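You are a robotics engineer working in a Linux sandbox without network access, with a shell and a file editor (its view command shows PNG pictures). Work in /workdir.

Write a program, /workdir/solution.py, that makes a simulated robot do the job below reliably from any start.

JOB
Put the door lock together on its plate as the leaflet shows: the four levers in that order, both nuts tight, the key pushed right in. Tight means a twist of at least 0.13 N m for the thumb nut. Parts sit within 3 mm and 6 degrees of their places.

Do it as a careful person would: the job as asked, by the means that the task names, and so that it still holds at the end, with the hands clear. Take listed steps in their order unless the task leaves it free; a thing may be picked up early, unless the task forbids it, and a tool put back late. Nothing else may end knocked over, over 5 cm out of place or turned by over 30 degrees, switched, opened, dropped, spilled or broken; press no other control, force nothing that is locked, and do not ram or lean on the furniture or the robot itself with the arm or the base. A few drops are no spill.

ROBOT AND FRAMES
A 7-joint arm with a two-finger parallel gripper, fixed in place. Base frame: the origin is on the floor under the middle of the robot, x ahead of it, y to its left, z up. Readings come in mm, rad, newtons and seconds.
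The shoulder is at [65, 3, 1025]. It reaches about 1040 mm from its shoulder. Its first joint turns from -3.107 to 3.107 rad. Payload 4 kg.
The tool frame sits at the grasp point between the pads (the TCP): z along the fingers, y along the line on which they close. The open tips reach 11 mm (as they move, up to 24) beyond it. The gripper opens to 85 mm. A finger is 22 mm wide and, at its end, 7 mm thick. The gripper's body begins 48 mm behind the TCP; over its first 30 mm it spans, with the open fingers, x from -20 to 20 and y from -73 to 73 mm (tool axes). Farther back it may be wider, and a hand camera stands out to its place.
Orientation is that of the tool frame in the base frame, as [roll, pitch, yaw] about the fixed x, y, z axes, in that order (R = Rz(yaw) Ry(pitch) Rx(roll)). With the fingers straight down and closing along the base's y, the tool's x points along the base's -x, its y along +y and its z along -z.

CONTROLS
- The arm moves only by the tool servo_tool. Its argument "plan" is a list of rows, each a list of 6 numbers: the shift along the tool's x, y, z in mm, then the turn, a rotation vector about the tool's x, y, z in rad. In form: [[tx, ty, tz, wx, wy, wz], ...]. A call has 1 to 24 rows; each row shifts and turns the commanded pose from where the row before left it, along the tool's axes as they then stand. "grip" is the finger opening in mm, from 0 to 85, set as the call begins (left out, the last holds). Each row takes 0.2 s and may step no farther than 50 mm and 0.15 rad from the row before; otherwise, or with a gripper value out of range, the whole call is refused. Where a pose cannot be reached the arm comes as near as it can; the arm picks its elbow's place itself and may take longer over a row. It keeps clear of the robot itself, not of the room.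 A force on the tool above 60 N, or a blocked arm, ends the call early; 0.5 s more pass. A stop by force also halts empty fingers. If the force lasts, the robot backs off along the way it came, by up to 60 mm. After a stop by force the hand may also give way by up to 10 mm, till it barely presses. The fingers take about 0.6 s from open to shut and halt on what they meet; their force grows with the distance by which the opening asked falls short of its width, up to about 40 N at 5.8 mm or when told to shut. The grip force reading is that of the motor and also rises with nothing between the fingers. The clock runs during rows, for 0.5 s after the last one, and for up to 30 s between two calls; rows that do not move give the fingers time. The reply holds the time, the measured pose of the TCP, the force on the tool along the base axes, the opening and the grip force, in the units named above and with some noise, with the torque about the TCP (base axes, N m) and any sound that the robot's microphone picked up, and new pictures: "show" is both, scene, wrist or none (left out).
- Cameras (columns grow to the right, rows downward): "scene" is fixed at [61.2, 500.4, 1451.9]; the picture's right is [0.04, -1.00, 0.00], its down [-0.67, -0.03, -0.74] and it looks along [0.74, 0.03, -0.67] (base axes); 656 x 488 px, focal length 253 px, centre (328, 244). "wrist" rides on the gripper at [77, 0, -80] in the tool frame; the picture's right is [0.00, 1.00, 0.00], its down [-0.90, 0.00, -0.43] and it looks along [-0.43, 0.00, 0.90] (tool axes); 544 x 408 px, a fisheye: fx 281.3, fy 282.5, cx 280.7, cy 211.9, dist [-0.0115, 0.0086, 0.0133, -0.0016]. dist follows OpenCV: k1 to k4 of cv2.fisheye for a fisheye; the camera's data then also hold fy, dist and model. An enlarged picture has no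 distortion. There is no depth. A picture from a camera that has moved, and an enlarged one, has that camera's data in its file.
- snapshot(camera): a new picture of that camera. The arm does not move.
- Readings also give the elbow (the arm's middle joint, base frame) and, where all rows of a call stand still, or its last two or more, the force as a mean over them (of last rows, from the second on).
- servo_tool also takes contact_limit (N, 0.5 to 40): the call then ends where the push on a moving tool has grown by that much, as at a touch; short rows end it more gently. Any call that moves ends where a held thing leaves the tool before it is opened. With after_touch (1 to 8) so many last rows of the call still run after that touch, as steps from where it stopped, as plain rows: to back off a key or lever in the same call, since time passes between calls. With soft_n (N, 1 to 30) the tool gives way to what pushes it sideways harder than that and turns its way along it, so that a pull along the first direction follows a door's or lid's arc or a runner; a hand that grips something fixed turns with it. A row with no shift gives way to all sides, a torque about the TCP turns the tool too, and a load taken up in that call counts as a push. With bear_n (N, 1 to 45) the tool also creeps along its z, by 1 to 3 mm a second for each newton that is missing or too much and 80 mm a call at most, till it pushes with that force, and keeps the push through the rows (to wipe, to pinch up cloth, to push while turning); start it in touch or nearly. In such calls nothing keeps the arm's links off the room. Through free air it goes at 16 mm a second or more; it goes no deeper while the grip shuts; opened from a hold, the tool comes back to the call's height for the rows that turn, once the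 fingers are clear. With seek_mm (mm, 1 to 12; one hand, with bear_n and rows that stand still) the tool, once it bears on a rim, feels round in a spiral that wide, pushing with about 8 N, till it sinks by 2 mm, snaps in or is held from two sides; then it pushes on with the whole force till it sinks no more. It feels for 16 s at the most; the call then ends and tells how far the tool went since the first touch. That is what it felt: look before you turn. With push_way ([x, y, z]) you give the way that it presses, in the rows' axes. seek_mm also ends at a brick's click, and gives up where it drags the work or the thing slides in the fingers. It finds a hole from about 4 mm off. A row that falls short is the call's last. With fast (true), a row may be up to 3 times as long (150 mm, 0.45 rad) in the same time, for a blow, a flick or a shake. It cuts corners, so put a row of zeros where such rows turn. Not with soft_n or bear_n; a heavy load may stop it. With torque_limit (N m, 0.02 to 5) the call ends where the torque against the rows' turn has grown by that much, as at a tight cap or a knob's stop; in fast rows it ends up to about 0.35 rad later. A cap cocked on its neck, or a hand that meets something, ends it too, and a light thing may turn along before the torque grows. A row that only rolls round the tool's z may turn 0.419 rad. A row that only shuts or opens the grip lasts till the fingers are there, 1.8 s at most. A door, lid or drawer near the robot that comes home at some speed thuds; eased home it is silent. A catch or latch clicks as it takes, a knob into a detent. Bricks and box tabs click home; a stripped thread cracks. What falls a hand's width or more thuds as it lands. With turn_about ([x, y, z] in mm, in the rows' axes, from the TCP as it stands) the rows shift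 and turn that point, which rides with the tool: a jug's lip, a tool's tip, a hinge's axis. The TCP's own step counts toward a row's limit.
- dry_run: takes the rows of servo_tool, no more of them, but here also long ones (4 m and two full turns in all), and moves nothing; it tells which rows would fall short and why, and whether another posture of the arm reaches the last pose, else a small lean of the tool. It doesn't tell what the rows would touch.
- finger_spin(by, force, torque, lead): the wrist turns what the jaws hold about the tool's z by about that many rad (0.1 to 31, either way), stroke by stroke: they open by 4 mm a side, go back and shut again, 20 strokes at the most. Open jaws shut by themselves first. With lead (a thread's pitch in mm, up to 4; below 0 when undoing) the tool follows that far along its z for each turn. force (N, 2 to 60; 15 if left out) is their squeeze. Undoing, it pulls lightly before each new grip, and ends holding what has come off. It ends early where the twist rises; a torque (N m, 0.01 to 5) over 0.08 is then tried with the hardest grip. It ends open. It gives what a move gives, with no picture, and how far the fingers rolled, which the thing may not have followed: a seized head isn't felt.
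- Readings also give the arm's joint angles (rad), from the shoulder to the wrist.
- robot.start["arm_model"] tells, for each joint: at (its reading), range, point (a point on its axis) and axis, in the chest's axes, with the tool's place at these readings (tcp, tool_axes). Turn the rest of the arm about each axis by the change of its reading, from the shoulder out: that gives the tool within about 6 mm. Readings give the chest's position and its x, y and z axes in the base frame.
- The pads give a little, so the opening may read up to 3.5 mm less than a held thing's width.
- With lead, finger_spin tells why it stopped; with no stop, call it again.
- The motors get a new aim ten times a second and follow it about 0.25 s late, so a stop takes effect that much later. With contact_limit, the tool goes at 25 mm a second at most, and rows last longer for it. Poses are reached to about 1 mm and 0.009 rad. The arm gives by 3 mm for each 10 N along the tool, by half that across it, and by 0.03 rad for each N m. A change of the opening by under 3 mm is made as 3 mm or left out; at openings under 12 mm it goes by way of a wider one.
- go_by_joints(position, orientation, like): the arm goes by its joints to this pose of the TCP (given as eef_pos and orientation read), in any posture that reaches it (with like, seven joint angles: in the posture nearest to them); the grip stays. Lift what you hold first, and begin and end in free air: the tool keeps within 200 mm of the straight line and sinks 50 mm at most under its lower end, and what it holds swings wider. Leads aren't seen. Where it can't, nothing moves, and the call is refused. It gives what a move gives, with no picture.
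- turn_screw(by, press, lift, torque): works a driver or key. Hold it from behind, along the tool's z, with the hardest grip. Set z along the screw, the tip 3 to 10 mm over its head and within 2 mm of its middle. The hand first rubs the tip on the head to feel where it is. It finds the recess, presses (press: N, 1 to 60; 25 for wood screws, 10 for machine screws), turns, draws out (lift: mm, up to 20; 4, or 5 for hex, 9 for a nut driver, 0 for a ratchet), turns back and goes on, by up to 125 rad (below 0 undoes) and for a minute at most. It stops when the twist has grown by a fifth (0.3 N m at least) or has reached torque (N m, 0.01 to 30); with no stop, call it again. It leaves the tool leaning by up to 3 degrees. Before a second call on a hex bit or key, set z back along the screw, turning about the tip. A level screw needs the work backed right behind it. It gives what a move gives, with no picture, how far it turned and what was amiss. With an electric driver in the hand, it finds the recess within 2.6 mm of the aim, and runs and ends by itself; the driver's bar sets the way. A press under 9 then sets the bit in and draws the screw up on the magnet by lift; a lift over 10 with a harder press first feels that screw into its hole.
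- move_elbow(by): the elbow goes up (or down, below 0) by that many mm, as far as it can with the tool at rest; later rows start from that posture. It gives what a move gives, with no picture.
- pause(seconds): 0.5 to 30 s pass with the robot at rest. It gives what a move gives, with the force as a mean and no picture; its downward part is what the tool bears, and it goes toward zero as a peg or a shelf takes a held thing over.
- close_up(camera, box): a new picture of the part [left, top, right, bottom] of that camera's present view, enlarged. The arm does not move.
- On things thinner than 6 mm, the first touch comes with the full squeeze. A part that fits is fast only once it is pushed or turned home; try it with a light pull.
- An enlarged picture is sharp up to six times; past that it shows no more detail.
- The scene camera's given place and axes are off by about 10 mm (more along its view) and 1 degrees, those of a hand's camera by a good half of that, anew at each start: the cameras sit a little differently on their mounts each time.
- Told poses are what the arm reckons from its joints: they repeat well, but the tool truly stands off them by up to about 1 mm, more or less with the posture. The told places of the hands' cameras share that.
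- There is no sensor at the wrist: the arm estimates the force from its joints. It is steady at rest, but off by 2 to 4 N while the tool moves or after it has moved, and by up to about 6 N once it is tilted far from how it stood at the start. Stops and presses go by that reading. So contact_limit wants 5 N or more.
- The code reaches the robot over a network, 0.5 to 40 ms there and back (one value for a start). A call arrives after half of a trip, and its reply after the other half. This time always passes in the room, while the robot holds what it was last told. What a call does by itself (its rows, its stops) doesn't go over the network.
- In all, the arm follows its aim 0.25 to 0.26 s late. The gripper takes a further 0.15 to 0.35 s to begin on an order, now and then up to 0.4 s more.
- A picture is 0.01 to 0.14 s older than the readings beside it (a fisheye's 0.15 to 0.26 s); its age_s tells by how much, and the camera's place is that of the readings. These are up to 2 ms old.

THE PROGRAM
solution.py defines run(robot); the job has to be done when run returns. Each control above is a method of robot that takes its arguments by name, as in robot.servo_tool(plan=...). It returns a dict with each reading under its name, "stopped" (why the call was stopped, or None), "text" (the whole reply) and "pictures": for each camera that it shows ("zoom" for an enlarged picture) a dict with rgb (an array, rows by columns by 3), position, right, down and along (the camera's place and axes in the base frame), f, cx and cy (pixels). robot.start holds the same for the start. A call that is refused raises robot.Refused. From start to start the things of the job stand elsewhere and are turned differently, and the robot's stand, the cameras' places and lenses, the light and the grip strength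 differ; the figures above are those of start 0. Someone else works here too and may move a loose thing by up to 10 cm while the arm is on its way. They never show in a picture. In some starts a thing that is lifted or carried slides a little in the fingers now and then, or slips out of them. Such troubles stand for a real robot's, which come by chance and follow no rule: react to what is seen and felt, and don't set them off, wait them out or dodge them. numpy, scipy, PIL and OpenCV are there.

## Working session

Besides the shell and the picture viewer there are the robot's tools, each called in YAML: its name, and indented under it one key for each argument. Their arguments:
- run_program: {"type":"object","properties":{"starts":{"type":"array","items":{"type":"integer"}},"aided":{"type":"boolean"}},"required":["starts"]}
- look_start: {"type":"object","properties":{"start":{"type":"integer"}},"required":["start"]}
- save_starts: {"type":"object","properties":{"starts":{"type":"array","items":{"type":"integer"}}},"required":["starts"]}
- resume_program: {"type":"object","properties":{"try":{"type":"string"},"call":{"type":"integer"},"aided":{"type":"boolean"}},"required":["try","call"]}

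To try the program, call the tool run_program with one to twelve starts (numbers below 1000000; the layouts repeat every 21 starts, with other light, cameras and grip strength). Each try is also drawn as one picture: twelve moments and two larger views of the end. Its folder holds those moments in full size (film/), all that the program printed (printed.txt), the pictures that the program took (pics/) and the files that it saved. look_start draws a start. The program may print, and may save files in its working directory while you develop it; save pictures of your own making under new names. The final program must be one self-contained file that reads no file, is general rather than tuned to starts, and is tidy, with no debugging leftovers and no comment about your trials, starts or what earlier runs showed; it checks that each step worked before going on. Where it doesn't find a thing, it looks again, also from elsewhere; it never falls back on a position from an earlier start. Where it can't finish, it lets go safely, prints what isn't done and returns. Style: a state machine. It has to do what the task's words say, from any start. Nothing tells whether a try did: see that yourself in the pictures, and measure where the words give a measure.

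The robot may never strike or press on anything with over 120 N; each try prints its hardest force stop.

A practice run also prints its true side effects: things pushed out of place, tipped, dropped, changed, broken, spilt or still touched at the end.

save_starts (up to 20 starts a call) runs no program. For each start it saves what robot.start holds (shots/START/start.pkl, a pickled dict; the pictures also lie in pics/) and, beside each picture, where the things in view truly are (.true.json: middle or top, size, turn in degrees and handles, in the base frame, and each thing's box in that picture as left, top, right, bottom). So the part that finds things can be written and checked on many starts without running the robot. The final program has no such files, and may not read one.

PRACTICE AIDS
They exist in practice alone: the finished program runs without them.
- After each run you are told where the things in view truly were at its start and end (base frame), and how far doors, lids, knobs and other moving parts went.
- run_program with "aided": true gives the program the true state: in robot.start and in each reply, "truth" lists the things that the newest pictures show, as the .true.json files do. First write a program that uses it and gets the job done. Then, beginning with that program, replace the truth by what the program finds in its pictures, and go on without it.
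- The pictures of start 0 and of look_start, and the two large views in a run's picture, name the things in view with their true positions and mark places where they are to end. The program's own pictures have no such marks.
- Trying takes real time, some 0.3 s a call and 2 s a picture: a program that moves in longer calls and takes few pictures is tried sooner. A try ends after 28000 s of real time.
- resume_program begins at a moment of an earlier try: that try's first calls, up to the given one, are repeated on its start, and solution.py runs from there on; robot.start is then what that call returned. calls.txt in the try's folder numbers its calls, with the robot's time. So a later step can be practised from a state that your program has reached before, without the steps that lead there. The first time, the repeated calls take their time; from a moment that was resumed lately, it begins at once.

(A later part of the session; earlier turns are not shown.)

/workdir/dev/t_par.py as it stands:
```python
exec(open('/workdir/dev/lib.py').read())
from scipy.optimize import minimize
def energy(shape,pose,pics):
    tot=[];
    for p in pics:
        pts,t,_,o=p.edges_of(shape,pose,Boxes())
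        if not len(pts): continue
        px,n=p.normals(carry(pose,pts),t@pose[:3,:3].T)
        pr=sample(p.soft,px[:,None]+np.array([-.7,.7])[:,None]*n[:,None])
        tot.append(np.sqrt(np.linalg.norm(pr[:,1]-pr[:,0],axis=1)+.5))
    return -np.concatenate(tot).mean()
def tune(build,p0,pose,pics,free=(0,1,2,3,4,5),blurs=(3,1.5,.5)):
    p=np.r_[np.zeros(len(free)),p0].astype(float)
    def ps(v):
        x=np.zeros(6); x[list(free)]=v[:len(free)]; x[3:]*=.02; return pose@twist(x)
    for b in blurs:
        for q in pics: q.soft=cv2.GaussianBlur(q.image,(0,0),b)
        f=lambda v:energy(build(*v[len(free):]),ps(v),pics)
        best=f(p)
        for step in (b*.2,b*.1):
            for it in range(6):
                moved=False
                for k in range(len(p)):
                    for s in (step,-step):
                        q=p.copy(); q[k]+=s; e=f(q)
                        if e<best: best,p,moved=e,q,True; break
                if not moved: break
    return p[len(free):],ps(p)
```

```bash
cd /workdir && cat src/e_arm.py src/f_bench.py
```

```text
# ------------------------------------------------------------------------------------------- the arm

STILL = [0.0] * 6


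class Trouble(Exception):
    """A step did not go as planned."""


class Arm:
    """Moves the tool, takes pictures, and knows which poses the arm reaches with its elbow up."""

    def __init__(self, robot):
        self.robot = robot
        self.note(robot.start)
        data = robot.start['pictures']['wrist']
        camera = shift(*data['position'])
        camera[:3, :3] = Rotation.from_matrix(np.c_[data['right'], data['down'], data['along']]).as_matrix()
        self.told_mount = self.mount = inverse(self.pose) @ camera
        self.lens = data
        model = robot.start['arm_model']
        points = np.array(model['point']) + robot.start['chest position']
        self.shoulder = np.r_[points[0, :2], points[1, 2]]
        self.upper, self.fore = np.linalg.norm(points[3] - points[1]), np.linalg.norm(points[5] - points[3])
        self.hand = np.linalg.norm(np.array(model['tcp']) + robot.start['chest position'] - points[5])
        self.limits = np.array(model['range'])

    def rest(self):
        """The arm lags behind its aim and pictures behind the readings, so it has to have stood still for a moment."""
        if not self.rested:
            self.note(self.robot.pause(seconds=1.0))
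            self.rested = True

    def note(self, reply):
        self.reply, self.rested = reply, False
        self.pose = shift(*reply['eef_pos'])
        self.pose[:3, :3] = Rotation.from_euler('xyz', reply['orientation']).as_matrix()
        self.opening = float(np.clip(reply['grip_width'], 0, 85))
        return reply

    def joints_for(self, pose, spare=0.1):
        """Joint angles with the elbow up, or None where they don't leave this much to spare."""
        wrist = pose[:3, 3] - self.hand * pose[:3, 2] - self.shoulder
        distance = np.linalg.norm(wrist)
        bend = (distance ** 2 - self.upper ** 2 - self.fore ** 2) / (2 * self.upper * self.fore)
        if not np.cos(self.limits[3, 1] - 0.05 - spare) < bend < np.cos(0.28 + spare):
            return None
        elbow, base = np.arccos(bend), np.arctan2(wrist[1], wrist[0])
        lean = np.arccos(wrist[2] / distance) - np.arctan2(self.fore * np.sin(elbow), self.upper + self.fore * bend)
        rest = (turn('y', -np.degrees(lean + elbow)) @ turn('z', -np.degrees(base)) @ pose @ turn('z', 180))[:3, :3]
        joints = np.array([base, lean, 0, elbow, -np.arctan2(rest[1, 2], rest[0, 2]), np.arccos(np.clip(rest[2, 2], -1, 1)),
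                           -np.arctan2(rest[2, 1], -rest[2, 0])])
        within = (joints > self.limits[:, 0] + spare).all() and (joints < self.limits[:, 1] - spare).all()
        return joints if within and abs(joints[4]) < 1.6 - spare and joints[5] > 0.15 + spare else None

    def bearing(self, point):
        return np.degrees(np.arctan2(*(point - self.shoulder)[1::-1]))

    def line(self, start, goal, step=20.0):
        """Poses on the straight way; the tool turns the way round that its last joint allows."""
        leans, yaws = [], []
        for pose in (start, goal):
            lean = swing(-UP, pose[:3, 2])
            side = self.bearing(pose[:3, 3] - self.hand * pose[:3, 2])
            leans.append(untwist(lean))
            yaws.append(side + wrap(heading(inverse(lean) @ pose) - side))
        count = int(np.ceil(max(np.linalg.norm(goal[:3, 3] - start[:3, 3]) / step, 1,
                                (np.linalg.norm(leans[1] - leans[0]) + np.radians(abs(yaws[1] - yaws[0]))) / 0.13)))
        return [shift(*(start[:3, 3] * (1 - t) + goal[:3, 3] * t)) @ twist(leans[0] * (1 - t) + leans[1] * t)
                @ turn('z', yaws[0] * (1 - t) + yaws[1] * t) @ DOWN for t in np.arange(1, count + 1) / count]

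    def follow(self, poses, **options):
        """Runs through the poses and comes to rest; says whether something stopped the arm."""
        rows = [untwist(inverse(a) @ b).tolist() for a, b in zip([self.pose] + poses, poses)]
        rows += [] if 'contact_limit' in options else [STILL] * 6
        for first in range(0, len(rows), 24):
            if self.note(self.robot.servo_tool(plan=rows[first:first + 24], **options))['stopped']:
                return True
        self.rested = 'contact_limit' not in options
        return False

    def move(self, goal, step=20.0, **options):
        self.rest()
        return self.follow(self.line(self.pose, goal, step), **options)

    def settle(self, goal):
        """Takes out what is left between the tool and its goal."""
        for _ in range(4):
            self.rest()
            error = untwist(inverse(self.pose) @ goal)
            if np.linalg.norm(error / (0.35, 0.35, 0.6, 0.007, 0.007, 0.007)) < 1:
                return
            if self.move(goal):
                raise Trouble('the arm was stopped')

    def grip(self, opening):
        self.note(self.robot.servo_tool(plan=[STILL] * 6, grip=float(opening)))
        self.rested = True

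    def elbow_up(self, goals):
        """Where the arm stands in another posture, it goes by its joints to the first of these poses that it can."""
        joints = self.reply['joint angles']
        for goal in goals if joints[1] < 0 or abs(joints[2]) > 0.5 else ():
            angles = Rotation.from_matrix(goal[:3, :3]).as_euler('xyz')
            with contextlib.suppress(self.robot.Refused):
                self.note(self.robot.go_by_joints(position=goal[:3, 3].tolist(), orientation=angles.tolist(),
                                                  like=self.joints_for(goal).tolist()))
                return

    def raise_elbow(self):
        if abs(self.reply['joint angles'][2]) > 0.3:
            self.note(self.robot.move_elbow(by=120))

    def picture(self, data):
        camera = shift(*data['position'])
        camera[:3, :3] = Rotation.from_matrix(np.c_[data['right'], data['down'], data['along']]).as_matrix()
        return Picture(data, camera @ inverse(self.told_mount), self.opening, self.mount)

    def snapshot(self):
        self.rest()
        return self.picture(self.robot.snapshot(camera='wrist')['pictures']['wrist'])

    def close_up(self, points):
        """An enlarged picture of the room that these points span."""
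        self.rest()
        lens = Picture(self.lens, self.pose, self.opening, self.mount)
        pixels = np.clip(lens.project(points), 0, lens.size)
        half = min(max(np.ptp(pixels, axis=0).max() / 2 + 4, lens.size[0] / 12), 165)
        middle = (pixels.min(0) + pixels.max(0)) / 2
        box = np.r_[np.clip(middle - half, 0, lens.size - 40), np.clip(middle + half, 40, lens.size)]
        return self.picture(self.robot.close_up(camera='wrist', box=[int(side) for side in box])['pictures']['zoom'])


# ----------------------------------------------------------------------- moving and looking at the bench

SIGHTS = ((0.3, 0.05), (-0.3, 0.5), (-0.3, 0.05), (0.3, 0.5), (0.0, 0.75), (0.6, 0.3), (-0.6, 0.3), (0.0, -0.3))
GOOD_FIT = 0.55


class Bench:
    """What is known of the bench, and how to move over it and look at it."""

    def __init__(self, arm):
        self.arm = arm
        self.lock, self.fixed = None, Boxes()
        self.loose, self.built, self.carried = [], [], None

    def settle_on(self, lock):
        self.lock, self.fixed = lock, (furniture() + PLATE.boxes).at(lock)

    def obstacles(self, without=None):
        return sum((thing.boxes for thing in self.loose + self.built if thing is not without), self.fixed)

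    def blockers(self, without=None):
        return self.obstacles(without).grown(-1.5)

    def body(self):
        """All that moves with the tool, in the tool's frame."""
        return fingers(self.arm.opening) + WRIST + (self.carried.boxes if self.carried else Boxes())

    def clearance(self, pose, body, obstacles, spare=0.1):
        return -np.inf if self.arm.joints_for(pose, spare) is None else body.at(pose).gap(obstacles)

    def route(self, goal, margin=8.0):
        """The corners of the shortest of a few ways that keep clear of everything, also of parts that were moved."""
        arm, start, body, obstacles = self.arm, self.arm.pose, self.body(), self.obstacles()
        ends = [(pose, body.at(pose).gap(obstacles) - 0.5) for pose in (start, goal)]
        strays = Boxes.of((*BENCH_TOP[0], *BENCH_TOP[1], BENCH, BENCH + 22)).at(self.lock)

        def clear(a, b, growth):
            return all(self.clearance(pose, body, obstacles + strays if growth else obstacles, 0.0)
                       >= min([margin] + [least + growth * np.linalg.norm(pose[:3, 3] - end[:3, 3]) for end, least in ends])
                       for pose in arm.line(a, b, 12.0)[::-1])

        def exits(pose):
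            out = [pose] + [raised(pose, height) for height in (20, 40, 65, 95, 130)]
            out += [pose @ shift(z=-back) for back in (30, 60, 100, 150)]
            home = unit((arm.shoulder - pose[:3, 3]) * (1, 1, 0))
            return out + [shift(*(home * back)) @ raised(pose, height) for back, height in ((60, 30), (100, 80), (150, 150))]

        ways = [[start, a, b, goal] for a, b in itertools.product([a for a in exits(start) if clear(start, a, 0)],
                                                                  [b for b in exits(goal) if clear(b, goal, 0)])]
        ways.sort(key=lambda way: np.linalg.norm(np.diff([pose[:3, 3] for pose in way], axis=0), axis=1).sum())
        for _, a, b, _ in ways:
            if clear(a, b, 0.3):
                return [a] * (a is not start) + [b] * (b is not goal) + [goal]
        raise Trouble('there is no free way')

    def travel(self, goal):
        self.arm.raise_elbow()
        self.arm.rest()
        way = [self.arm.pose] + self.route(goal)
        step = 18.0 if self.carried else 30.0
        if self.arm.follow([pose for a, b in zip(way, way[1:]) for pose in self.arm.line(a, b, step)]):
            raise Trouble('the arm was stopped on its way')
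        if np.linalg.norm(self.arm.pose[:3, 3] - goal[:3, 3]) > 6:
            raise Trouble('the arm fell short')

    def viewpoint(self, target, sight, distance, yaws=None):
        """A tool pose from which the camera sees the target along this sight, which is given in the lock's frame."""
        arm, body, obstacles = self.arm, self.body(), self.obstacles()
        sight = self.lock[:3, :3] @ unit(np.r_[sight, -1.0])
        present = heading(arm.pose) - heading(self.lock)
        yaws = yaws or sorted(range(0, 360, 30), key=lambda yaw: abs(wrap(yaw - present)))
        for share, yaw in itertools.product((0, 0.5, 1, 1.5), yaws):
            pose = (twist(share * untwist(swing(-UP, sight))) @ turn('z', heading(self.lock)) @ turn('x', 12 * share ** 2)
                    @ turn('z', yaw) @ DOWN)
            pose[:3, 3] = target - distance * sight - pose[:3, :3] @ arm.mount[:3, 3]
            x, y, z = sight @ pose[:3, :3]
            if -0.1 < -x / z < 0.5 and abs(y / z) < 0.5 and self.clearance(pose, body, obstacles) > 15:
                return pose
        return None

    def scan(self):
        """Looks round from where the arm stands and brings the list of loose parts up to date."""
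        picture = self.arm.snapshot()
        kinds = [kind for kind in KINDS if self.wanted(kind)]
        candidates = sorted(part_candidates(picture, self.lock, kinds), key=lambda item: (item[1].is_round, -item[0]))
        for thing in list(self.loose):
            if thing.kind is not KEY and self.in_plain_view(picture, thing) and not any(
                    kind is thing.kind and np.linalg.norm((pose[:3, 3] - thing.middle)[:2]) < 14 for _, kind, pose in candidates):
                self.loose.remove(thing)
        for _, kind, pose in candidates:
            spot = Boxes.of((-2, 2, -2, 2, -12, 12)).at(pose)
            known = [thing for thing in self.loose + self.built if thing.share > 0.75]
            if (angle_between(pose[:3, 3] - picture.camera[:3, 3], -UP) < 36
                    and sum(thing.kind is kind and thing in self.loose for thing in known) < self.wanted(kind)
                    and all(spot.gap(thing.boxes) > 2 for thing in known)):
                self.examine(kind, kind.guesses(pose[:3, 3], heading(pose), self.lock[2, 3] + BENCH + (5 if kind in LEVERS else 1)))

    def in_plain_view(self, picture, thing):
        corners = thing.boxes.grown(2).corners()
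        corners = corners[corners[:, 2] > thing.middle[2]]
        return (picture.shows(corners, self.blockers(thing)).all()
                and angle_between(thing.middle - picture.camera[:3, 3], -UP) < 32)

    def wanted(self, kind):
        """How many parts of this kind should lie about."""
        return sum(step.kind is kind for step in STEPS[len(self.built) + bool(self.carried):])

    def things(self, kind):
        return [thing for thing in self.loose if thing.kind is kind]

    def examine(self, kind, guesses):
        """Takes a close look at a place and notes the part if it is there."""
        picture = self.arm.close_up(Thing(kind, guesses[0]).boxes.grown(18).corners())
        share, pose = locate(kind, [picture], guesses, 14, self.blockers())
        thing = Thing(kind, pose, share)
        note('examine', kind.name, share, self.show(pose), truth(kind, pose))
        keep('examine', kind, [picture], pose)
        rivals = [other for other in self.loose + self.built if thing.boxes.grown(-1.2).gap(other.boxes.grown(-1.2)) < 0
                  or other.kind is kind and np.linalg.norm(other.middle - thing.middle) < 10]
        if share > GOOD_FIT and all(other.share < share for other in rivals):
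            self.loose = [other for other in self.loose if other not in rivals] + [thing]
            if len(self.things(kind)) > self.wanted(kind):
                self.loose.remove(min(self.things(kind), key=lambda other: other.share))

    def show(self, pose):
        local = inverse(self.lock) @ pose
        return np.r_[local[:3, 3], Rotation.from_matrix(local[:3, :3]).as_euler('xyz', degrees=True)].round(1)

    def measure(self, thing, guesses):
        """Finds a part's exact pose from two sides; says whether it is there."""
        kind, pictures, used = thing.kind, [], []
        outline = carry(thing.pose, kind.shape.points)
        for sight in SIGHTS:
            if len(used) == 2 or any(np.hypot(*np.subtract(sight, other)) < 0.44 for other in used):
                continue
            pose = self.viewpoint(thing.middle, sight, 200)
            if pose is None or self.blockers(thing).hide((pose @ self.arm.mount)[:3, 3], outline).mean() > 0.6:
                continue
            self.travel(pose)
            pictures.append(self.arm.close_up(thing.boxes.grown(12).corners()))
            used.append(sight)
        if not pictures:
            raise Trouble(f'the {kind.name} cannot be looked at')
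        share, pose = locate(kind, pictures, [thing.pose] + guesses, 12, self.blockers(thing))
        note('measure', kind.name, share, self.show(pose), used, truth(kind, pose))
        keep('measure', kind, pictures, pose)
        if share > GOOD_FIT:
            thing.pose, thing.share = self.grounded(kind, pose), share
        return share > GOOD_FIT

    def grounded(self, kind, pose):
        """The pose made exact where the part lies flat on the bench."""
        level = self.lock[2, 3] + BENCH
        if angle_between(pose[:3, 2], UP) < (6 if kind.is_round else 2.5):
            middle = carry(pose, kind.middle)
            if abs(middle[2] - kind.middle[2] - level) < 1.3:
                return shift(*middle[:2], level + kind.middle[2]) @ turn('z', heading(pose)) @ shift(*-kind.middle)
        return pose
```

```bash
cd /workdir && cat src/g_job.py
```

```text
# ------------------------------------------------------------------------------------------- the job

SLIDES = sorted(itertools.product((0, 6, -6, 12, -12, 20, -20, 30, -30), (0, 4, -4, 8, -8), (0, 4, 8)),
                key=lambda slide: np.abs(slide) @ (0.4, 1, 1))
PATIENCE = 10


class State(enum.Enum):
    FIND_PLATE = enum.auto()
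    CALIBRATE = enum.auto()
    SURVEY = enum.auto()
    LOCATE = enum.auto()
    PICK = enum.auto()
    SET_DOWN = enum.auto()
    ALIGN = enum.auto()
    INSERT = enum.auto()
    TIGHTEN = enum.auto()
    PRESS = enum.auto()
    RELEASE = enum.auto()
    CHECK = enum.auto()
    RECOVER = enum.auto()
    FINISH = enum.auto()
    DONE = enum.auto()


class Job:
    """The state machine; each state is a method that returns the next state."""

    def __init__(self, robot):
        self.robot, self.arm = robot, Arm(robot)
        self.bench = Bench(self.arm)
        self.part = self.width = self.seat = self.lift = self.plate = self.tight = None
        self.visits = collections.Counter()

    def run(self, state=State.FIND_PLATE):
        while state is not State.DONE:
            self.visits[state] += 1
            if self.visits[state] > PATIENCE:
                state = State.FINISH
            note('STATE', state.name, self)
            try:
                state = getattr(self, state.name.lower())()
            except (Trouble, self.robot.Refused) as trouble:
                print(f'{state.name.lower()}: {trouble}')
                state = State.RECOVER

    @property
    def step(self):
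        return STEPS[len(self.bench.built)]

    # The plate and the camera

    def lookout(self, bearing):
        return shift(*self.arm.shoulder) @ turn('z', bearing) @ shift(340, 0, 20) @ turn('y', -40) @ DOWN

    def find_plate(self):
        arm = self.arm
        first = arm.bearing(arm.pose[:3, 3])
        arm.elbow_up([self.lookout(first + side) @ shift(z=ahead) for side in (0, 25, -25) for ahead in (0, 60)])
        for bearing in (0, 45, -45, 90, -90):
            arm.move(self.lookout(first + bearing), 30)
            for _, pose in plate_candidates(arm.snapshot(), 763):
                if pose[:3, 1] @ (pose[:3, 3] - arm.shoulder) < 0:
                    pose = pose @ turn('z', 180)
                pose = pose @ shift(x=6)
                picture = arm.close_up(PLATE.boxes.at(pose).grown(30).corners())
                match, pose = best_of(picture.search(PLATE, [pose @ turn('z', a) for a in np.arange(-6, 7, 1.5)], 18))
                if match > 0.55:
                    self.bench.settle_on(pose)
                    return State.CALIBRATE
        raise Trouble('the plate is not to be seen')

    def calibrate(self):
        """Finds the plate's pose and the camera's mount together, from views all round."""
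        arm, bench = self.arm, self.bench
        pictures, x, share, rough = [], np.zeros(12), 0.0, bench.lock
        prior = np.r_[10, 10, 8, 0.004, 0.004, 0.05, 4, 4, 8, 0.01, 0.01, 0.01]
        for yaw, front, side, distance in ((90, 5, 0, 250), (110, 28, 0, 210), (180, 5, 15, 200), (180, 5, -25, 190),
                                           (0, 5, 25, 190), (0, 5, -15, 200)):
            for outward in (0, 8, 16, 24):
                pose = bench.lock @ turn('x', front + outward) @ turn('y', side) @ turn('z', yaw) @ DOWN
                pose = pose @ shift(*(distance * unit(np.array([0.2, 0, -1])) - arm.mount[:3, 3]))
                if bench.clearance(pose, bench.body(), bench.obstacles()) > 15:
                    break
            else:
                continue
            bench.travel(pose)
            pictures.append(arm.close_up(PLATE.boxes.at(bench.lock).corners()))
            if len(pictures) == 1:
                rough = best_of(pictures[0].search(PLATE, [rough @ turn('z', a) for a in np.arange(-6, 7, 1.5)], 30))[1]
            x, share = fit_edges(PLATE, pictures, lambda x: ([rough @ twist(x[:6])] * len(pictures), arm.told_mount @ twist(x[6:])),
                                 prior, (7, 5, 4, 3, 2, 1.5, 1, 0.6, 0.5), start=x)
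            arm.mount = arm.told_mount @ twist(x[6:])
            lock = rough @ twist(x[:6])
            bench.settle_on(shift(*lock[:3, 3]) @ turn('z', heading(lock)))
        note('calibrated', len(pictures), share, bench.lock[:3, 3], x[6:9], np.degrees(x[3:5]))
        if len(pictures) < 3 or share < 0.55:
            raise Trouble('the pictures of the plate do not agree')
        return State.SURVEY

    # Finding and taking a part

    def survey(self):
        bench = self.bench
        for x in (290, 170, 50, -70, -185):
            pose = bench.viewpoint(carry(bench.lock, np.array([x, -50, BENCH])), (-0.05, 0.05), 300, (0, 180, 30, 150, 90))
            if pose is not None:
                bench.travel(pose)
                if x == 290 and bench.wanted(KEY) > len(bench.things(KEY)):
                    bench.examine(KEY, [bench.lock @ shift(*KEY_BLOCK)])
                bench.scan()
        return State.LOCATE

    def locate(self):
        bench, kind = self.bench, self.step.kind
        if not bench.things(kind):
            print(f'locate: the {kind.name} is not to be seen')
            return State.SURVEY if self.visits[State.SURVEY] < 3 else State.FINISH
        seat = (bench.lock @ self.step.seat)[:3, 3]
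        self.part = min(bench.things(kind), key=lambda thing: np.linalg.norm(thing.middle - seat))
        floor = self.part.boxes.corners()[:, 2].min()
        found = bench.measure(self.part, [] if kind is KEY else kind.guesses(self.part.middle, heading(self.part.pose), floor))
        if not found:
            print(f'locate: the {kind.name} is no longer in its place')
            bench.loose.remove(self.part)
        bench.scan()
        return State.PICK if self.part in bench.loose else State.LOCATE

    def room_at(self, tool, width, obstacles):
        """The cost and the opening with which the hand can come to this pose and close, or None."""
        if any(self.arm.joints_for(tool @ shift(z=-back)) is None for back in (0, 55)):
            return None
        for cost, play, margin in ((0, 6, 3.0), (1, 4, 2.0), (3, 2.5, 0.8)):
            opening = min(85, max(width + 2 * play, 14))
            hand = padded_hand(opening, width, margin)
            if all(hand.at(tool @ shift(z=-back)).gap(obstacles) > 0 for back in (0, 25, 55)):
                return cost, opening
        return None

    def seating(self, held, width):
        """How a part held like this can go in: (cost, seat in the lock's frame, height to let go at), or None."""
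        bench, step = self.bench, self.step
        hand, obstacles = padded_hand(min(85, max(width + 8, 15)), width, 0.8, 0.8), bench.obstacles(self.part)
        yaws = sorted(EVERY_WAY, key=lambda yaw: abs(wrap(yaw + heading(inverse(held)) - 90))) if step.kind.is_round else [0]
        for lift, yaw in itertools.product(np.arange(*step.lifts, 0.7), yaws):
            seat = step.seat @ turn('z', yaw)
            tools = [bench.lock @ raised(seat, height) @ inverse(held) for height in (lift, step.hover)]
            if step.kind is NUT and angle_between(tools[0][:3, 2], -UP) > 6:
                return None
            if all(bench.clearance(tool, hand, obstacles) > 0 for tool in tools):
                return lift / 5, seat, lift
        return None

    def choose_grasp(self, part):
        """The best grasp and its opening; one with which the part can go straight in is much preferred."""
        obstacles, best = self.bench.obstacles(part), (np.inf, None, None)
        for grasp in part.kind.grasps:
            if grasp.cost >= best[0]:
                break
            room = self.room_at(part.pose @ grasp.pose, grasp.width, obstacles)
            if room and grasp.cost + room[0] < best[0]:
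                seating = self.seating(inverse(grasp.pose), grasp.width)
                lean = angle_between((part.pose @ grasp.pose)[:3, 2], -UP)
                cost = grasp.cost + room[0] + lean / 30 + (seating[0] if seating else 8)
                best = min(best, (cost, grasp, room[1]), key=lambda item: item[0])
        return best

    def pick(self):
        arm, bench, part = self.arm, self.bench, self.part
        cost, grasp, opening = self.choose_grasp(part)
        if grasp is None:
            raise Trouble(f'the {part.kind.name} cannot be reached')
        note('grasp', cost, bench.show(bench.lock @ grasp.pose), grasp.width, opening)
        arm.grip(opening)
        bench.travel(part.pose @ grasp.pose @ shift(z=-55))
        picture = arm.close_up(part.boxes.grown(10).corners())
        share, pose = locate(part.kind, [picture], [part.pose], 4, bench.blockers(part), (1.5, 1.5, 0.2, 0.3, 0.3, 1))
        note('last look', share, untwist(inverse(part.pose) @ pose))
        keep('last', part.kind, [picture], pose)
        if share < 0.45:
            return State.LOCATE
        part.pose = pose
        goal = pose @ grasp.pose
        arm.move(goal @ shift(z=-28), 8)
        if arm.move(goal, 4, contact_limit=12) and np.linalg.norm(arm.pose[:3, 3] - goal[:3, 3]) > 2:
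            raise Trouble('the fingers met something')
        arm.settle(goal)
        note('at grasp', untwist(inverse(goal) @ arm.pose), arm.reply['contact_force'])
        arm.grip(grasp.width - 9 if grasp.width > 22 else 0)
        note('gripped', arm.opening, arm.reply['grip_force'], arm.reply['contact_force'])
        self.width = grasp.width
        bench.loose.remove(part)
        bench.carried = Thing(part.kind, inverse(arm.pose) @ part.pose)
        self.check_grip()
        arm.move(raised(arm.pose, 34 if part.kind is KEY else 12), 4)
        self.check_grip()
        return State.ALIGN

    def holding(self):
        return self.bench.carried is not None and max(self.width - 4.5, 1.5) < self.arm.opening < self.width + 2.5

    def check_grip(self):
        if not self.holding():
            raise Trouble(f'the {self.step.kind.name} is not in the fingers')

    def free_spots(self, kind):
        """Poses to put a part down in, the nearest first; for a lever the rack comes before the bare bench."""
        bench, obstacles = self.bench, self.bench.obstacles()
        racks = [shift(-180, y, BENCH + 8) for y in range(-110, 40, 10) if kind in LEVERS]
        places = [shift(x, y, BENCH) for x in range(-120, 300, 20) for y in range(-160, 40, 20)]
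        for spots, yaws in ((racks, (0, 180)), (places, range(0, 360, 45))):
            spots.sort(key=lambda spot: np.linalg.norm((bench.lock @ spot - self.arm.pose)[:3, 3]))
            poses = [bench.lock @ spot @ turn('z', yaw) @ shift(*-kind.middle[:2]) for spot in spots for yaw in yaws]
            yield [pose for pose in poses if kind.shape.boxes.grown((12, 12, 0)).at(raised(pose, 0.5)).gap(obstacles) > 0]

    def drop_pose(self, spot, lean, hand, obstacles):
        """The tool's pose that holds the part just over the spot, leaning by at most so much toward an upright tool."""
        carried = self.bench.carried
        middle = shift(*carry(spot, carried.kind.middle))
        righting = untwist(swing((spot @ inverse(carried.pose))[:3, 2], -UP))
        pose = middle @ twist(unit(righting) * min(np.radians(lean), np.linalg.norm(righting))) @ inverse(middle) @ spot
        tool = raised(pose @ inverse(carried.pose), spot[2, 3] - carried.kind.shape.boxes.at(pose).corners()[:, 2].min())
        if self.bench.clearance(raised(tool, 20), hand, obstacles) > 0:
            for lift in np.arange(0.5, 6):
                if self.bench.clearance(raised(tool, lift), hand, obstacles) > 0:
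                    return raised(tool, lift)
        return None

    def set_down(self):
        """Puts the part down where it can be taken again in a better way."""
        arm, bench, kind = self.arm, self.bench, self.step.kind
        with contextlib.suppress(Trouble):
            self.measure_held()
        self.check_grip()
        opening = min(85, max(self.width + 10, 15))
        hand, obstacles = padded_hand(opening, self.width, 2, 0.5), bench.obstacles()
        good = list(itertools.islice((grasp for grasp in kind.grasps if self.seating(inverse(grasp.pose), grasp.width)), 6))
        for spots in self.free_spots(kind):
            for lean, spot in itertools.product((0, 15, 30, 45) if kind in LEVERS else (0, 8), spots):
                tool = self.drop_pose(spot, lean, hand, obstacles)
                if tool is not None and any(self.room_at(spot @ grasp.pose, grasp.width, obstacles) for grasp in good):
                    note('spot', bench.show(spot), lean, bench.show(tool @ bench.carried.pose))
                    bench.travel(raised(tool, 20))
                    arm.move(tool, 2, contact_limit=6)
                    self.let_go(opening)
                    bench.loose.append(Thing(kind, spot))
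                    return State.LOCATE
        raise Trouble(f'there is no room to put the {kind.name} down')

    def let_go(self, opening):
        self.arm.grip(opening)
        self.bench.carried = None
        self.arm.move(self.arm.pose @ shift(z=-45), 6)

    # Putting a part in

    def measure_held(self):
        """Finds the part's pose in the fingers, where it may have slid."""
        arm, carried = self.arm, self.bench.carried
        arm.rest()
        self.check_grip()
        shape, pose, blockers = carried.kind.shape, arm.pose @ carried.pose, self.bench.blockers()
        picture = arm.close_up(shape.boxes.at(pose).grown(10).corners())
        pinch = arm.pose @ shift(z=finger_reach(self.width) - 4)
        best, seen = 0.0, pose
        for angle, aside, ahead in SLIDES:
            doubt = 0.012 * (0.4 * abs(angle) + abs(aside) + ahead)
            if best > 0.95 - doubt:
                break
            start = pinch @ shift(aside, 0, ahead) @ turn('y', angle) @ inverse(pinch) @ pose
            fit, share = fit_pose(shape, [picture], start, (1.5, 1.5, 1.5, 2, 3, 2), blockers=blockers, pivot=pinch)
            best, seen = best_of([(best, seen), (share - doubt, fit)])
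        note('held', best, untwist(inverse(pinch) @ seen @ inverse(pose) @ pinch) * (1, 1, 1, 57, 57, 57), truth(carried.kind, seen))
        keep('held', carried.kind, [picture], seen)
        if best < 0.45:
            raise Trouble(f'the {carried.kind.name} cannot be made out in the fingers')
        carried.pose = inverse(arm.pose) @ seen

    def measure_plate(self):
        """The plate's pose as it shows from here, since the told pose of the tool is a little off in each posture."""
        arm, bench = self.arm, self.bench
        picture = arm.close_up(PLATE.boxes.part(slice(1, None)).at(bench.lock).corners())
        blockers = sum((thing.boxes for thing in bench.built), bench.carried.boxes.at(arm.pose)).grown(1)
        pose, share = fit_pose(PLATE, [picture], bench.lock, (1, 1, 0.3, 0.05, 0.05, 0.2), (1.5, 1, 0.6, 0.5), blockers)
        note('plate', share, untwist(inverse(bench.lock) @ pose) * (1, 1, 1, 57, 57, 57))
        keep('plate', None, [picture], pose)
        return pose if share > 0.5 else bench.lock

    def tool_for(self, height):
        """The tool's pose that holds the part this high over its seat."""
        return self.plate @ raised(self.seat, height) @ inverse(self.bench.carried.pose)

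    def align(self):
        arm, bench = self.arm, self.bench
        self.plate = bench.lock
        for attempt in range(4):
            seating = self.seating(bench.carried.pose, self.width)
            if seating is None:
                return State.SET_DOWN
            _, self.seat, self.lift = seating
            error = untwist(inverse(arm.pose) @ self.tool_for(self.step.hover))
            if attempt and np.linalg.norm(error[:3]) < 3 and np.linalg.norm(error[3:]) < 0.04:
                return State.INSERT
            bench.travel(self.tool_for(self.step.hover))
            self.measure_held()
            self.plate = self.measure_plate()
        raise Trouble(f'the {self.step.name} does not come to rest in the fingers')

    def misfit(self, pose, height):
        """How far a part's extremities are from where they should be at this height over the seat: across and up."""
        kind, ideal = self.step.kind, self.plate @ raised(self.seat, height)
        points = np.array([[0, 0, 0], 2 * kind.middle]) if kind.is_round else kind.shape.boxes.corners()
        miss = carry(pose, points) - carry(ideal, points)
        return np.linalg.norm(miss[:, :2], axis=1).max(), max(miss[:, 2], key=abs)

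    def insert(self):
        arm, bench, step = self.arm, self.bench, self.step
        arm.settle(self.tool_for(step.hover))
        goal = self.tool_for(self.lift)
        stopped = arm.move(goal, 2, contact_limit=7)
        if step.kind is not KEY:
            self.measure_held()
        across, up = self.misfit(arm.pose @ bench.carried.pose, self.lift)
        note('inserted', stopped, self.lift, untwist(inverse(goal) @ arm.pose)[:3], arm.reply['contact_force'], 'misfit', across, up)
        if across > 3 or up > {NUT: 4.5, KEY: 12}.get(step.kind, 3.5):
            raise Trouble(f'the {step.name} does not go in')
        return {NUT: State.TIGHTEN, KEY: State.PRESS}.get(step.kind, State.RELEASE)

    def spin(self, angle, torque):
        """Turns the nut on; gives the reason if the turning stopped."""
        reply = self.arm.note(self.robot.finger_spin(by=angle, force=15, torque=torque, lead=1.0))
        note('spin', reply['eef_pos'], reply['joint angles'][6], reply['fingers rolled'], reply['strokes'])
        return reply['stopped']

    def tighten(self):
        """Runs the nut down its stud, then takes it afresh and proves the twist."""
        arm, bench = self.arm, self.bench
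        grasp = self.tool_for(0)
        self.part.pose, bench.carried = self.plate @ self.seat, None
        any(self.spin(31, 0.2) for _ in range(4))
        arm.settle(grasp)
        self.spin(2, 0.2)
        self.tight = 'rose to the torque' in (self.spin(2, 0.15) or '')
        return State.RELEASE

    def press(self):
        """Pushes the key down until it bears on the plate."""
        bears = self.arm.move(self.tool_for(-9), 1, contact_limit=15)
        self.arm.rest()
        note('press', bears, self.misfit(self.arm.pose @ self.bench.carried.pose, 0), self.arm.reply['contact_force'])
        if not bears or self.misfit(self.arm.pose @ self.bench.carried.pose, 0)[1] > 2.5:
            raise Trouble('the key does not go right in')
        return State.RELEASE

    def release(self):
        self.let_go(min(85, max(self.width + 8, 15)))
        return State.CHECK

    def check(self):
        """Looks from two sides whether the part sits in its place."""
        bench, step = self.bench, self.step
        self.plate, part = bench.lock, Thing(step.kind, bench.lock @ self.seat)
        bench.loose.append(part)
        found = bench.measure(part, [])
        across, up = self.misfit(part.pose, 0)
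        note('check', step.name, found, across, up, self.tight)
        if not found:
            bench.loose.remove(part)
        if not found or across > 2.8 or abs(up) > 2 or step.kind is NUT and not self.tight:
            print(f'check: the {step.name} does not sit right')
            return State.FINISH
        bench.loose.remove(part)
        bench.built.append(Thing(step.kind, bench.lock @ self.seat))
        self.visits.clear()
        return State.LOCATE if len(bench.built) < len(STEPS) else State.FINISH

    def recover(self):
        """Backs off after a trouble; a part that is no longer held is looked for again."""
        arm, bench = self.arm, self.bench
        if self.visits[State.CALIBRATE] and not self.visits[State.SURVEY] or bench.lock is None:
            return State.FIND_PLATE
        arm.rest()
        if self.holding():
            height = (inverse(bench.lock @ self.step.seat) @ arm.pose @ bench.carried.pose)[2, 3]
            arm.move(raised(arm.pose, np.clip(self.step.hover - height, 0, 40)), 4, contact_limit=20)
            return State.ALIGN if self.visits[State.RECOVER] % 2 else State.SET_DOWN
        if bench.carried and arm.opening > 1.5:
            arm.grip(min(85, arm.opening + 8))
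        bench.carried, place = None, arm.pose[:3, 3] * (1, 1, 0) + (bench.lock[2, 3] + BENCH) * UP
        arm.move(arm.pose @ shift(z=-45), 6)
        pose = bench.viewpoint(place, (0.05, 0.05), 260)
        if pose is not None:
            bench.travel(pose)
            bench.scan()
        return State.LOCATE

    def finish(self):
        """Puts down what is still held, takes the hand clear and tells what is left undone."""
        arm, bench = self.arm, self.bench
        with contextlib.suppress(Trouble, self.robot.Refused):
            if self.holding():
                self.set_down()
        with contextlib.suppress(Trouble, self.robot.Refused):
            if bench.lock is not None:
                bench.travel(self.lookout(arm.bearing(bench.lock[:3, 3])))
        undone = [step.name for step in STEPS[len(bench.built):]]
        print('Not done: ' + ', '.join(undone) if undone else 'The lock is assembled.')
        return State.DONE


def run(robot):
    Job(robot).run()
```

```bash
cd /workdir && cat dev/debug.py dev/plan.py dev/resume.py dev/brief.py dev/t_len.py dev/build.sh dev/lib.py dev/show.py; ls runs; ls shots
```

```text
# ---- development only
import pickle, os, time
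np.set_printoptions(precision=2, suppress=True, linewidth=200)
_log = open('log.txt', 'w') if not os.environ.get('OFFLINE') else None
_n = [0]
_job = [None]
def note(*a):
    if a[0] == 'STATE':
        job = _job[0] = a[2]; b = job.bench
        a = ('==', a[1], job.step.name if len(b.built) < len(STEPS) else '', 't=%.0f' % job.arm.reply['time'], 'call', _calls[0], 'cpu %.0f' % time.process_time())
        if _log: pickle.dump(dict(state=a[1], call=_calls[0], lock=b.lock, mount=job.arm.mount, told=job.arm.told_mount, start={k: v for k, v in _start[0].items()}if _calls[0]==0 else None, pose=job.arm.pose, opening=job.arm.opening,
                 loose=[(t.kind.name, t.pose) for t in b.loose], built=[(t.kind.name, t.pose) for t in b.built],
                 carried=b.carried and (b.carried.kind.name, b.carried.pose), part=b.loose.index(job.part) if job.part in b.loose else None,
                 rest={k: v for k, v in vars(job).items() if k not in ('robot', 'arm', 'bench', 'part', 'visits')}), open('state_%03d_%s.pkl' % (_calls[0], a[1]), 'wb'))
    print(*[round(float(x), 2) if isinstance(x, (float, np.floating)) else x for x in a], file=_log, flush=True)
def keep(tag, kind, pictures, pose):
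    _n[0] += 1
    if _log: pickle.dump((tag, kind and kind.name, [(p.data, p.tool, p.opening, p.mount) for p in pictures], pose), open('keep_%03d_%s.pkl' % (_n[0], tag), 'wb'))
_calls = [0]
_truth = [None]
def truth(kind, pose):
    if not _truth[0]: return ''
    m = carry(pose, kind.middle); same = [t for t in _truth[0] if t['name'].endswith(kind.name) and 'knurled' not in t['name']]
    if not same: return 'T:none'
    t = min(same, key=lambda t: np.linalg.norm(m - t['centre'])); d = m - t['centre']
    return 'T:%s d=%s tilt=%d/%d yaw%+d' % ('ok' if np.linalg.norm(d) < 3 + 1.5 * (kind is KEY) else 'OFF', d.round(1), angle_between(pose[:3, 2], UP), t['tilt'], 0 if kind.is_round else wrap(heading(pose) - t['yaw']))
_start = [None]
class _Counted:
    def __init__(s, r): s._r = r; s.start = r.start; s.Refused = r.Refused
    def __getattr__(s, k):
        def f(**kw):
            out = getattr(s._r, k)(**kw); _calls[0] += 1
            if out.get('truth'): _truth[0] = out['truth']
            if out.get('stopped'): note('  stopped:', k, out['stopped'])
            if 'sound' in out and out['sound']: note('  sound:', out['sound'])
            return out
        return f
_print = print
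def print(*a, **k):
    if 'file' not in k and _log: _print('!!', *a, file=_log, flush=True)
    _print(*a, **k)
RESUME = None
def restore(job, d):
    b = job.bench; K = {k.name: k for k in KINDS}
    job.arm.mount = d['mount']; b.settle_on(d['lock'])
    b.loose = [Thing(K[k], p) for k, p in d['loose']]; b.built = [Thing(K[k], p) for k, p in d['built']]
    b.carried = d['carried'] and Thing(K[d['carried'][0]], d['carried'][1])
    vars(job).update({k: v for k, v in d['rest'].items() if k not in ('setbacks', 'visits')}); job.part = None if d['part'] is None else b.loose[d['part']]
def run(robot):
    _start[0] = robot.start
    r = _Counted(robot)
    if RESUME:
        r.start, d = pickle.loads(__import__('base64').b64decode(RESUME))
        _start[0] = r.start
        job = Job(r); job.arm.note(robot.start); restore(job, d)
        _calls[0] = d['call']
        job.run(State[d['state']])
    else:
        Job(r).run()
exec(open('/workdir/dev/lib.py').read())
import time
class FakeR:
    class Refused(Exception): pass
def job_from(run, pat='*SURVEY', which=0):
    n=run.split('start')[1]
    r=FakeR(); r.start=pickle.load(open(sorted(glob.glob(f'/workdir/runs/*_start{n}/state_000*.pkl'))[-1],'rb'))['start']
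    job=Job(r); d=pickle.load(open(sorted(glob.glob(f'/workdir/runs/{run}/state_{pat}.pkl'))[which],'rb'))
    b=job.bench; job.arm.mount=d['mount']; b.settle_on(d['lock']); job.arm.pose=d['pose']; job.arm.opening=d['opening']
    b.loose=[Thing(KIND[k],p) for k,p in d['loose']]; b.built=[Thing(KIND[k],p) for k,p in d['built']]
    b.carried=d['carried'] and Thing(KIND[d['carried'][0]],d['carried'][1])
    vars(job).update({k:v for k,v in d['rest'].items() if k!='setbacks'}); job.part=None if d['part'] is None else b.loose[d['part']]
    return job
def dry(job,i):
    b=job.bench; b.built=[Thing(s.kind,b.lock@s.seat) for s in STEPS[:i]]; k=STEPS[i].kind
    if not b.things(k): return f'{k.name}: not seen'
    part=job.part=b.things(k)[0]; part.pose=b.grounded(k,part.pose); t=time.time()
    cost,g,op=job.choose_grasp(part)
    out=f'{k.name} {b.show(part.pose)} '
    if g is None: b.loose.remove(part); return out+'NO GRASP'
    s=job.seating(inverse(g.pose),g.width); b.loose.remove(part)
    low=carry(g.pose,np.array([[11,0,finger_reach(g.width)],[-11,0,finger_reach(g.width)]])); low=low[low[:,2].argmin()]
    out+=f'cost {cost:.1f} w{g.width:.0f}/{op:.0f} tilt {angle_between(g.pose[:3,2],-UP):.0f} corner {low.round(1)} lean {angle_between((part.pose@g.pose)[:3,2],-UP):.0f} '
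    if s: return out+f'lift {s[2]:.1f} ({time.time()-t:.1f}s)'
    b.carried=Thing(k,inverse(g.pose)); job.width=g.width; job.arm.pose=raised(part.pose@g.pose,12); job.arm.opening=g.width
    job.measure_held=lambda:None; job.arm.move=lambda *a,**k:None; job.let_go=lambda o:None; rec=[]
    b.travel=lambda goal:b.route(goal)
    global note; old=note; note=lambda *a:rec.append(a)
    try: job.set_down(); out+=f'SET {rec[0][1][[0,1,5]]} lean {rec[0][2]}'; b.loose.pop()
    except Trouble as e: out+='SETDOWN FAILS '+str(e)
    note=old; b.carried=None
    return out+f' ({time.time()-t:.1f}s)'
if __name__=='__main__':
  for run in sys.argv[2:]:
    job=job_from(run,'*LOCATE'); print(run)
    T=[t for f in glob.glob(f'/workdir/shots/{run.split("start")[1]}/pics/*.true.json') for t in json.load(open(f))['things']]
    for th in job.bench.loose:
        c=[t for t in T if t['name'].endswith(th.kind.name) and np.linalg.norm(th.middle-t['centre'])<10]
        if c and th.kind is not KEY:
            lo=th.boxes.corners()[:,2]; th.pose=raised(th.pose,np.mean(c[0]['foot_top_z'])+.2-(lo.min()+lo.max())/2)
            if c[0]['tilt']==0: th.pose=shift(*th.middle[:2],c[0]['foot_top_z'][0]+.3+th.kind.middle[2])@turn('z',heading(th.pose))@shift(*-th.kind.middle)
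    for i in range(len(STEPS)):
        if str(i) in sys.argv[1].split(','): print('  ',dry(job,i))
        else:
            th=job.bench.things(STEPS[i].kind)
            if th: job.bench.loose.remove(th[0])
# usage: resume.py run call [STATE]  -> solution.py that goes on from that state
import sys,glob,pickle,base64,os,re
os.system('sh /workdir/dev/build.sh')
run,call=sys.argv[1],int(sys.argv[2])
f=sorted(glob.glob(f'/workdir/runs/{run}/state_{call:03d}_{sys.argv[3] if len(sys.argv)>3 else "*"}.pkl'),key=os.path.getmtime)[0]
d=pickle.load(open(f,'rb'))
n=run.split('start')[1].split('_')[0]
st=pickle.load(open(sorted(glob.glob(f'/workdir/runs/*_start{n}/state_000*.pkl'))[-1],'rb'))['start']
st={k:v for k,v in st.items() if k!='truth'}; w=dict(st['pictures']['wrist']); w['rgb']=w['rgb']*0; st['pictures']={'wrist':w}
import zlib
s=open('/workdir/solution.py').read().replace('RESUME = None','RESUME = %r'%base64.b64encode(zlib.compress(pickle.dumps((st,d))))).replace("pickle.loads(__import__('base64').b64decode(RESUME))","pickle.loads(__import__('zlib').decompress(__import__('base64').b64decode(RESUME)))")
open('/workdir/solution.py','w').write(s); print(f)
import sys,glob,re
for f in sorted(glob.glob(f'/workdir/runs/{sys.argv[1]}/log.txt')):
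    L=open(f).read().splitlines(); print('##',f.split('/')[-2],[l for l in L if l.startswith('==')][-1][3:]); st=''
    for l in L:
        if l.startswith('=='): st=' '.join(l.split(' t=')[0].split()[1:])+' c'+l.split('call ')[1].split()[0]
        bad=l.startswith('!!') and 'assembled' not in l or 'sound' in l or l.startswith('== SET_DOWN') or ('stopped' in l and 'force on the tool changed' not in l and 'finger_spin' not in l)
        if l.startswith(('measure','held')) and 'T:OFF' in l: bad=True
        if l.startswith('held'):
            v=[float(x) for x in re.search(r'\[(.*?)\]',l).group(1).split()]
            if max(map(abs,v[:3]))>2.2 or max(map(abs,v[3:]))>4 or float(l.split()[1])<.6: bad=True
        if bad: print('  ',st,'|',l[:150])
__name__='x'
exec(open('/workdir/dev/plan.py').read())
job=job_from('022_start4','*LOCATE'); b=job.bench; k=LEVERS[2]; b.loose=[]
ob=b.obstacles()
for name,(x,y,r,p,w) in dict(s13=(-170.7,95.4,-26.6,-.9,5.8),s12=(-197.5,96.1,-24.1,-.4,-5),s4=(-220.3,93.9,-28.8,-4.3,-7.7),s6=(-211.8,93.7,-28.8,-2.2,-1.1),s18=(-203.9,89.5,-35,-.9,-6)).items():
    pose=b.lock@shift(x,y,0)@turn('z',w)@turn('y',p)@turn('x',r); pose=raised(pose,b.lock[2,3]+BENCH-k.shape.boxes.at(pose).corners()[:,2].min())
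    print(name,b.show(pose))
    n=0; best={}
    for g in k.grasps:
        if g.width<70 or g.pose[1,2]<0: continue
        tilt=round(angle_between(g.pose[:3,2],-UP)); 
        if tilt<40: continue
        room=job.room_at(pose@g.pose,g.width,ob)
        if room and (tilt not in best or g.cost+room[0]<best[tilt][0]):
            low=carry(g.pose,np.array([[11,0,finger_reach(g.width)],[-11,0,finger_reach(g.width)]])); low=low[low[:,2].argmin()]
            best[tilt]=(round(g.cost+room[0],1),room,low[1:].round(1).tolist(),g.pose[2,0]>0)
    for t in sorted(best): print('   ',t,best[t])
cd /workdir && cat src/[a-z]_*.py dev/debug.py > solution.py && OFFLINE=1 python3 solution.py
import glob, pickle, sys, json, os
for _f in sorted(glob.glob('/workdir/src/[a-z]_*.py')): exec(compile(open(_f).read(), _f, 'exec'))
np.set_printoptions(precision=2, suppress=True, linewidth=170)
class Fake:
    def __init__(s, n): s.start = pickle.load(open(f'/workdir/shots/{n}/start.pkl', 'rb'))
def tile(ims, cols, out='/workdir/dev/t1.png'):
    W=max(i.shape[1] for i in ims); H=max(i.shape[0] for i in ims)
    ims=[cv2.copyMakeBorder(i,0,H-i.shape[0],0,W-i.shape[1],cv2.BORDER_CONSTANT) for i in ims]
    while len(ims)%cols: ims.append(np.zeros_like(ims[0]))
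    cv2.imwrite(out,np.vstack([np.hstack(ims[i:i+cols]) for i in range(0,len(ims),cols)]))
def overlay(pic, items=(), text='', gamma=1.0):
    im=(255*(pic.rgb[:,:,::-1]/255.)**gamma).astype(np.uint8).copy()
    for it in items:
        shape,pose=it[:2]; col=it[2] if len(it)>2 else (0,0,255)
        pts,_,_,o=pic.edges_of(shape,pose,Boxes())
        for q,k in zip(pic.project(carry(pose,pts)),o): cv2.circle(im,(int(q[0]*16),int(q[1]*16)),14,col if k else (255,255,0),-1,cv2.LINE_AA,4)
    cv2.putText(im,text,(4,16),0,.5,(255,255,255),1,cv2.LINE_AA)
    return im
def load(n, run=None):
    f=sorted(glob.glob(f'/workdir/runs/{run or "0??"}_start{n}/data.pkl'))[-1]
    d=pickle.load(open(f,'rb'))
    for k in ('cal','survey'): d[k]=[Picture(a,b,c,d['mount']) for a,b,c in d[k]]
    return d
def note(*a): print(*[round(float(x), 2) if isinstance(x, (float, np.floating)) else x for x in a])
def keep(*a): pass
def truth(*a): return ''
KIND={k.name:k for k in KINDS}
def kept(f):
    tag,k,ps,pose=pickle.load(open(f,'rb')); return tag,KIND.get(k),[Picture(*p) for p in ps],pose
exec(open('/workdir/dev/lib.py').read())
run=sys.argv[1]; sel=sys.argv[2] if len(sys.argv)>2 else '*'; sc=float(sys.argv[3]) if len(sys.argv)>3 else .6
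fs=sorted(glob.glob(f'/workdir/runs/{run}/keep_*.pkl'))
if '-' in sel: a,b=map(int,sel.split('-')); fs=[f for f in fs if a<=int(f.split('keep_')[1][:3])<=b]
elif sel!='*': fs=[f for f in fs if any(s in f.split('keep_')[1] for s in sel.split(','))]
ims=[]
for f in fs:
    tag,k,ps,pose=kept(f)
    for p in ps: ims.append(cv2.resize(overlay(p,[(k.shape if k else PLATE,pose)],f.split('keep_')[1][:-4],.75),None,fx=sc,fy=sc,interpolation=cv2.INTER_AREA))
tile(ims,min(len(ims),int(1900/(544*sc))))
002_start1
003_start0
004_start0
005_start0
006_start0
007_start0
008_start0
009_start1
010_start15
010_start2
010_start5
010_start6
011_start0
011_start1
011_start2
011_start3
011_start4
011_start5
011_start6
011_start7
011_start8
011_start9
012_start0
013_start0
014_start3
015_start3
016_start12
016_start13
016_start17
016_start18
016_start4
017_start3
018_start3
019_start3
020_start3
021_start3
022_start0
022_start1
022_start2
022_start4
022_start5
022_start6
023_start4
024_start4
0
1
10
11
12
13
14
15
16
17
18
19
2
3
4
5
6
7
8
9
```

View /workdir/start0/pics/000_scene.png

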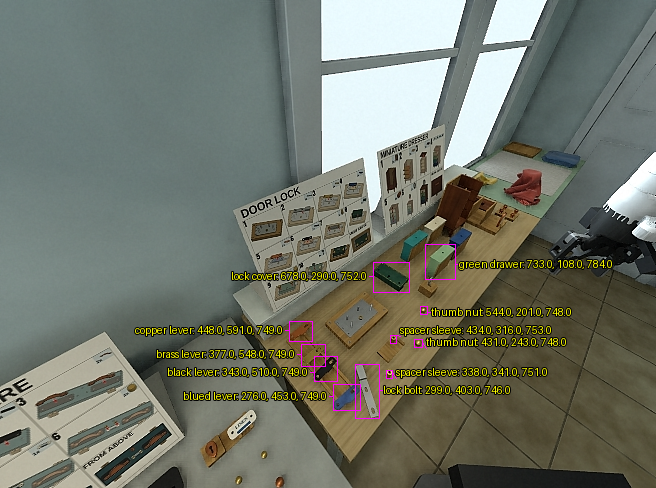

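```bash
cd /workdir && cat dev/t_rack.py; python3 dev/t_rack.py 2>&1 | head -120
```

```text
exec(open('/workdir/dev/t_par.py').read())
def lockof(r): return pickle.load(open(sorted(glob.glob(f'/workdir/runs/{r}/state_*SURVEY.pkl'))[0],'rb'))['lock']
def rack(a,b,c,d,y1,h,y0=-138):
    s=Shape(Boxes.of((a,b,y0,y1,BENCH,BENCH+h),(c,d,y0,y1,BENCH,BENCH+h)))
    for l,r in ((a,b),(c,d)): s.rim([(l,y0),(r,y0),(r,y1),(l,y1)],BENCH+h,BENCH,spacing=1,keep=lambda x,y:y>60)
    return s
ims=[]
for run in ('023_start4','016_start12','016_start18','016_start13'):
    lock=lockof(run)
    P=[p for f in sorted(glob.glob(f'/workdir/runs/{run}/keep_*.pkl')) for t,k,ps,pose in [kept(f)] if k is LEVERS[2] and t in('measure','examine') for p in ps][:7]
    for q in P: q.soft=cv2.GaussianBlur(q.image,(0,0),1.2)
    p=np.array([-210,-202,-160,-152,92,8.]); f=lambda p:energy(rack(*p),lock,P); best=f(p)
    for step in (1,.5,.2):
        for k in range(5):
            for s in (step,-step):
                while True:
                    q=p.copy(); q[k]+=s; e=f(q)
                    if e<best-1e-4: best,p=e,q
                    else: break
    print(run,len(P),p)
    ims+=[overlay(P[-1],[(rack(*p),lock)],run,.65)]
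tile([cv2.resize(i,None,fx=.8,fy=.8) for i in ims],4)
023_start4 7 [-208.8 -201.2 -159.  -151.2   88.8    8. ]
016_start12 3 [-209.  -201.3 -159.  -151.2   91.3    8. ]
016_start18 4 [-209.  -201.2 -158.8 -151.    89.2    8. ]
016_start13 3 [-208.3 -200.7 -158.7 -151.    90.     8. ]
```

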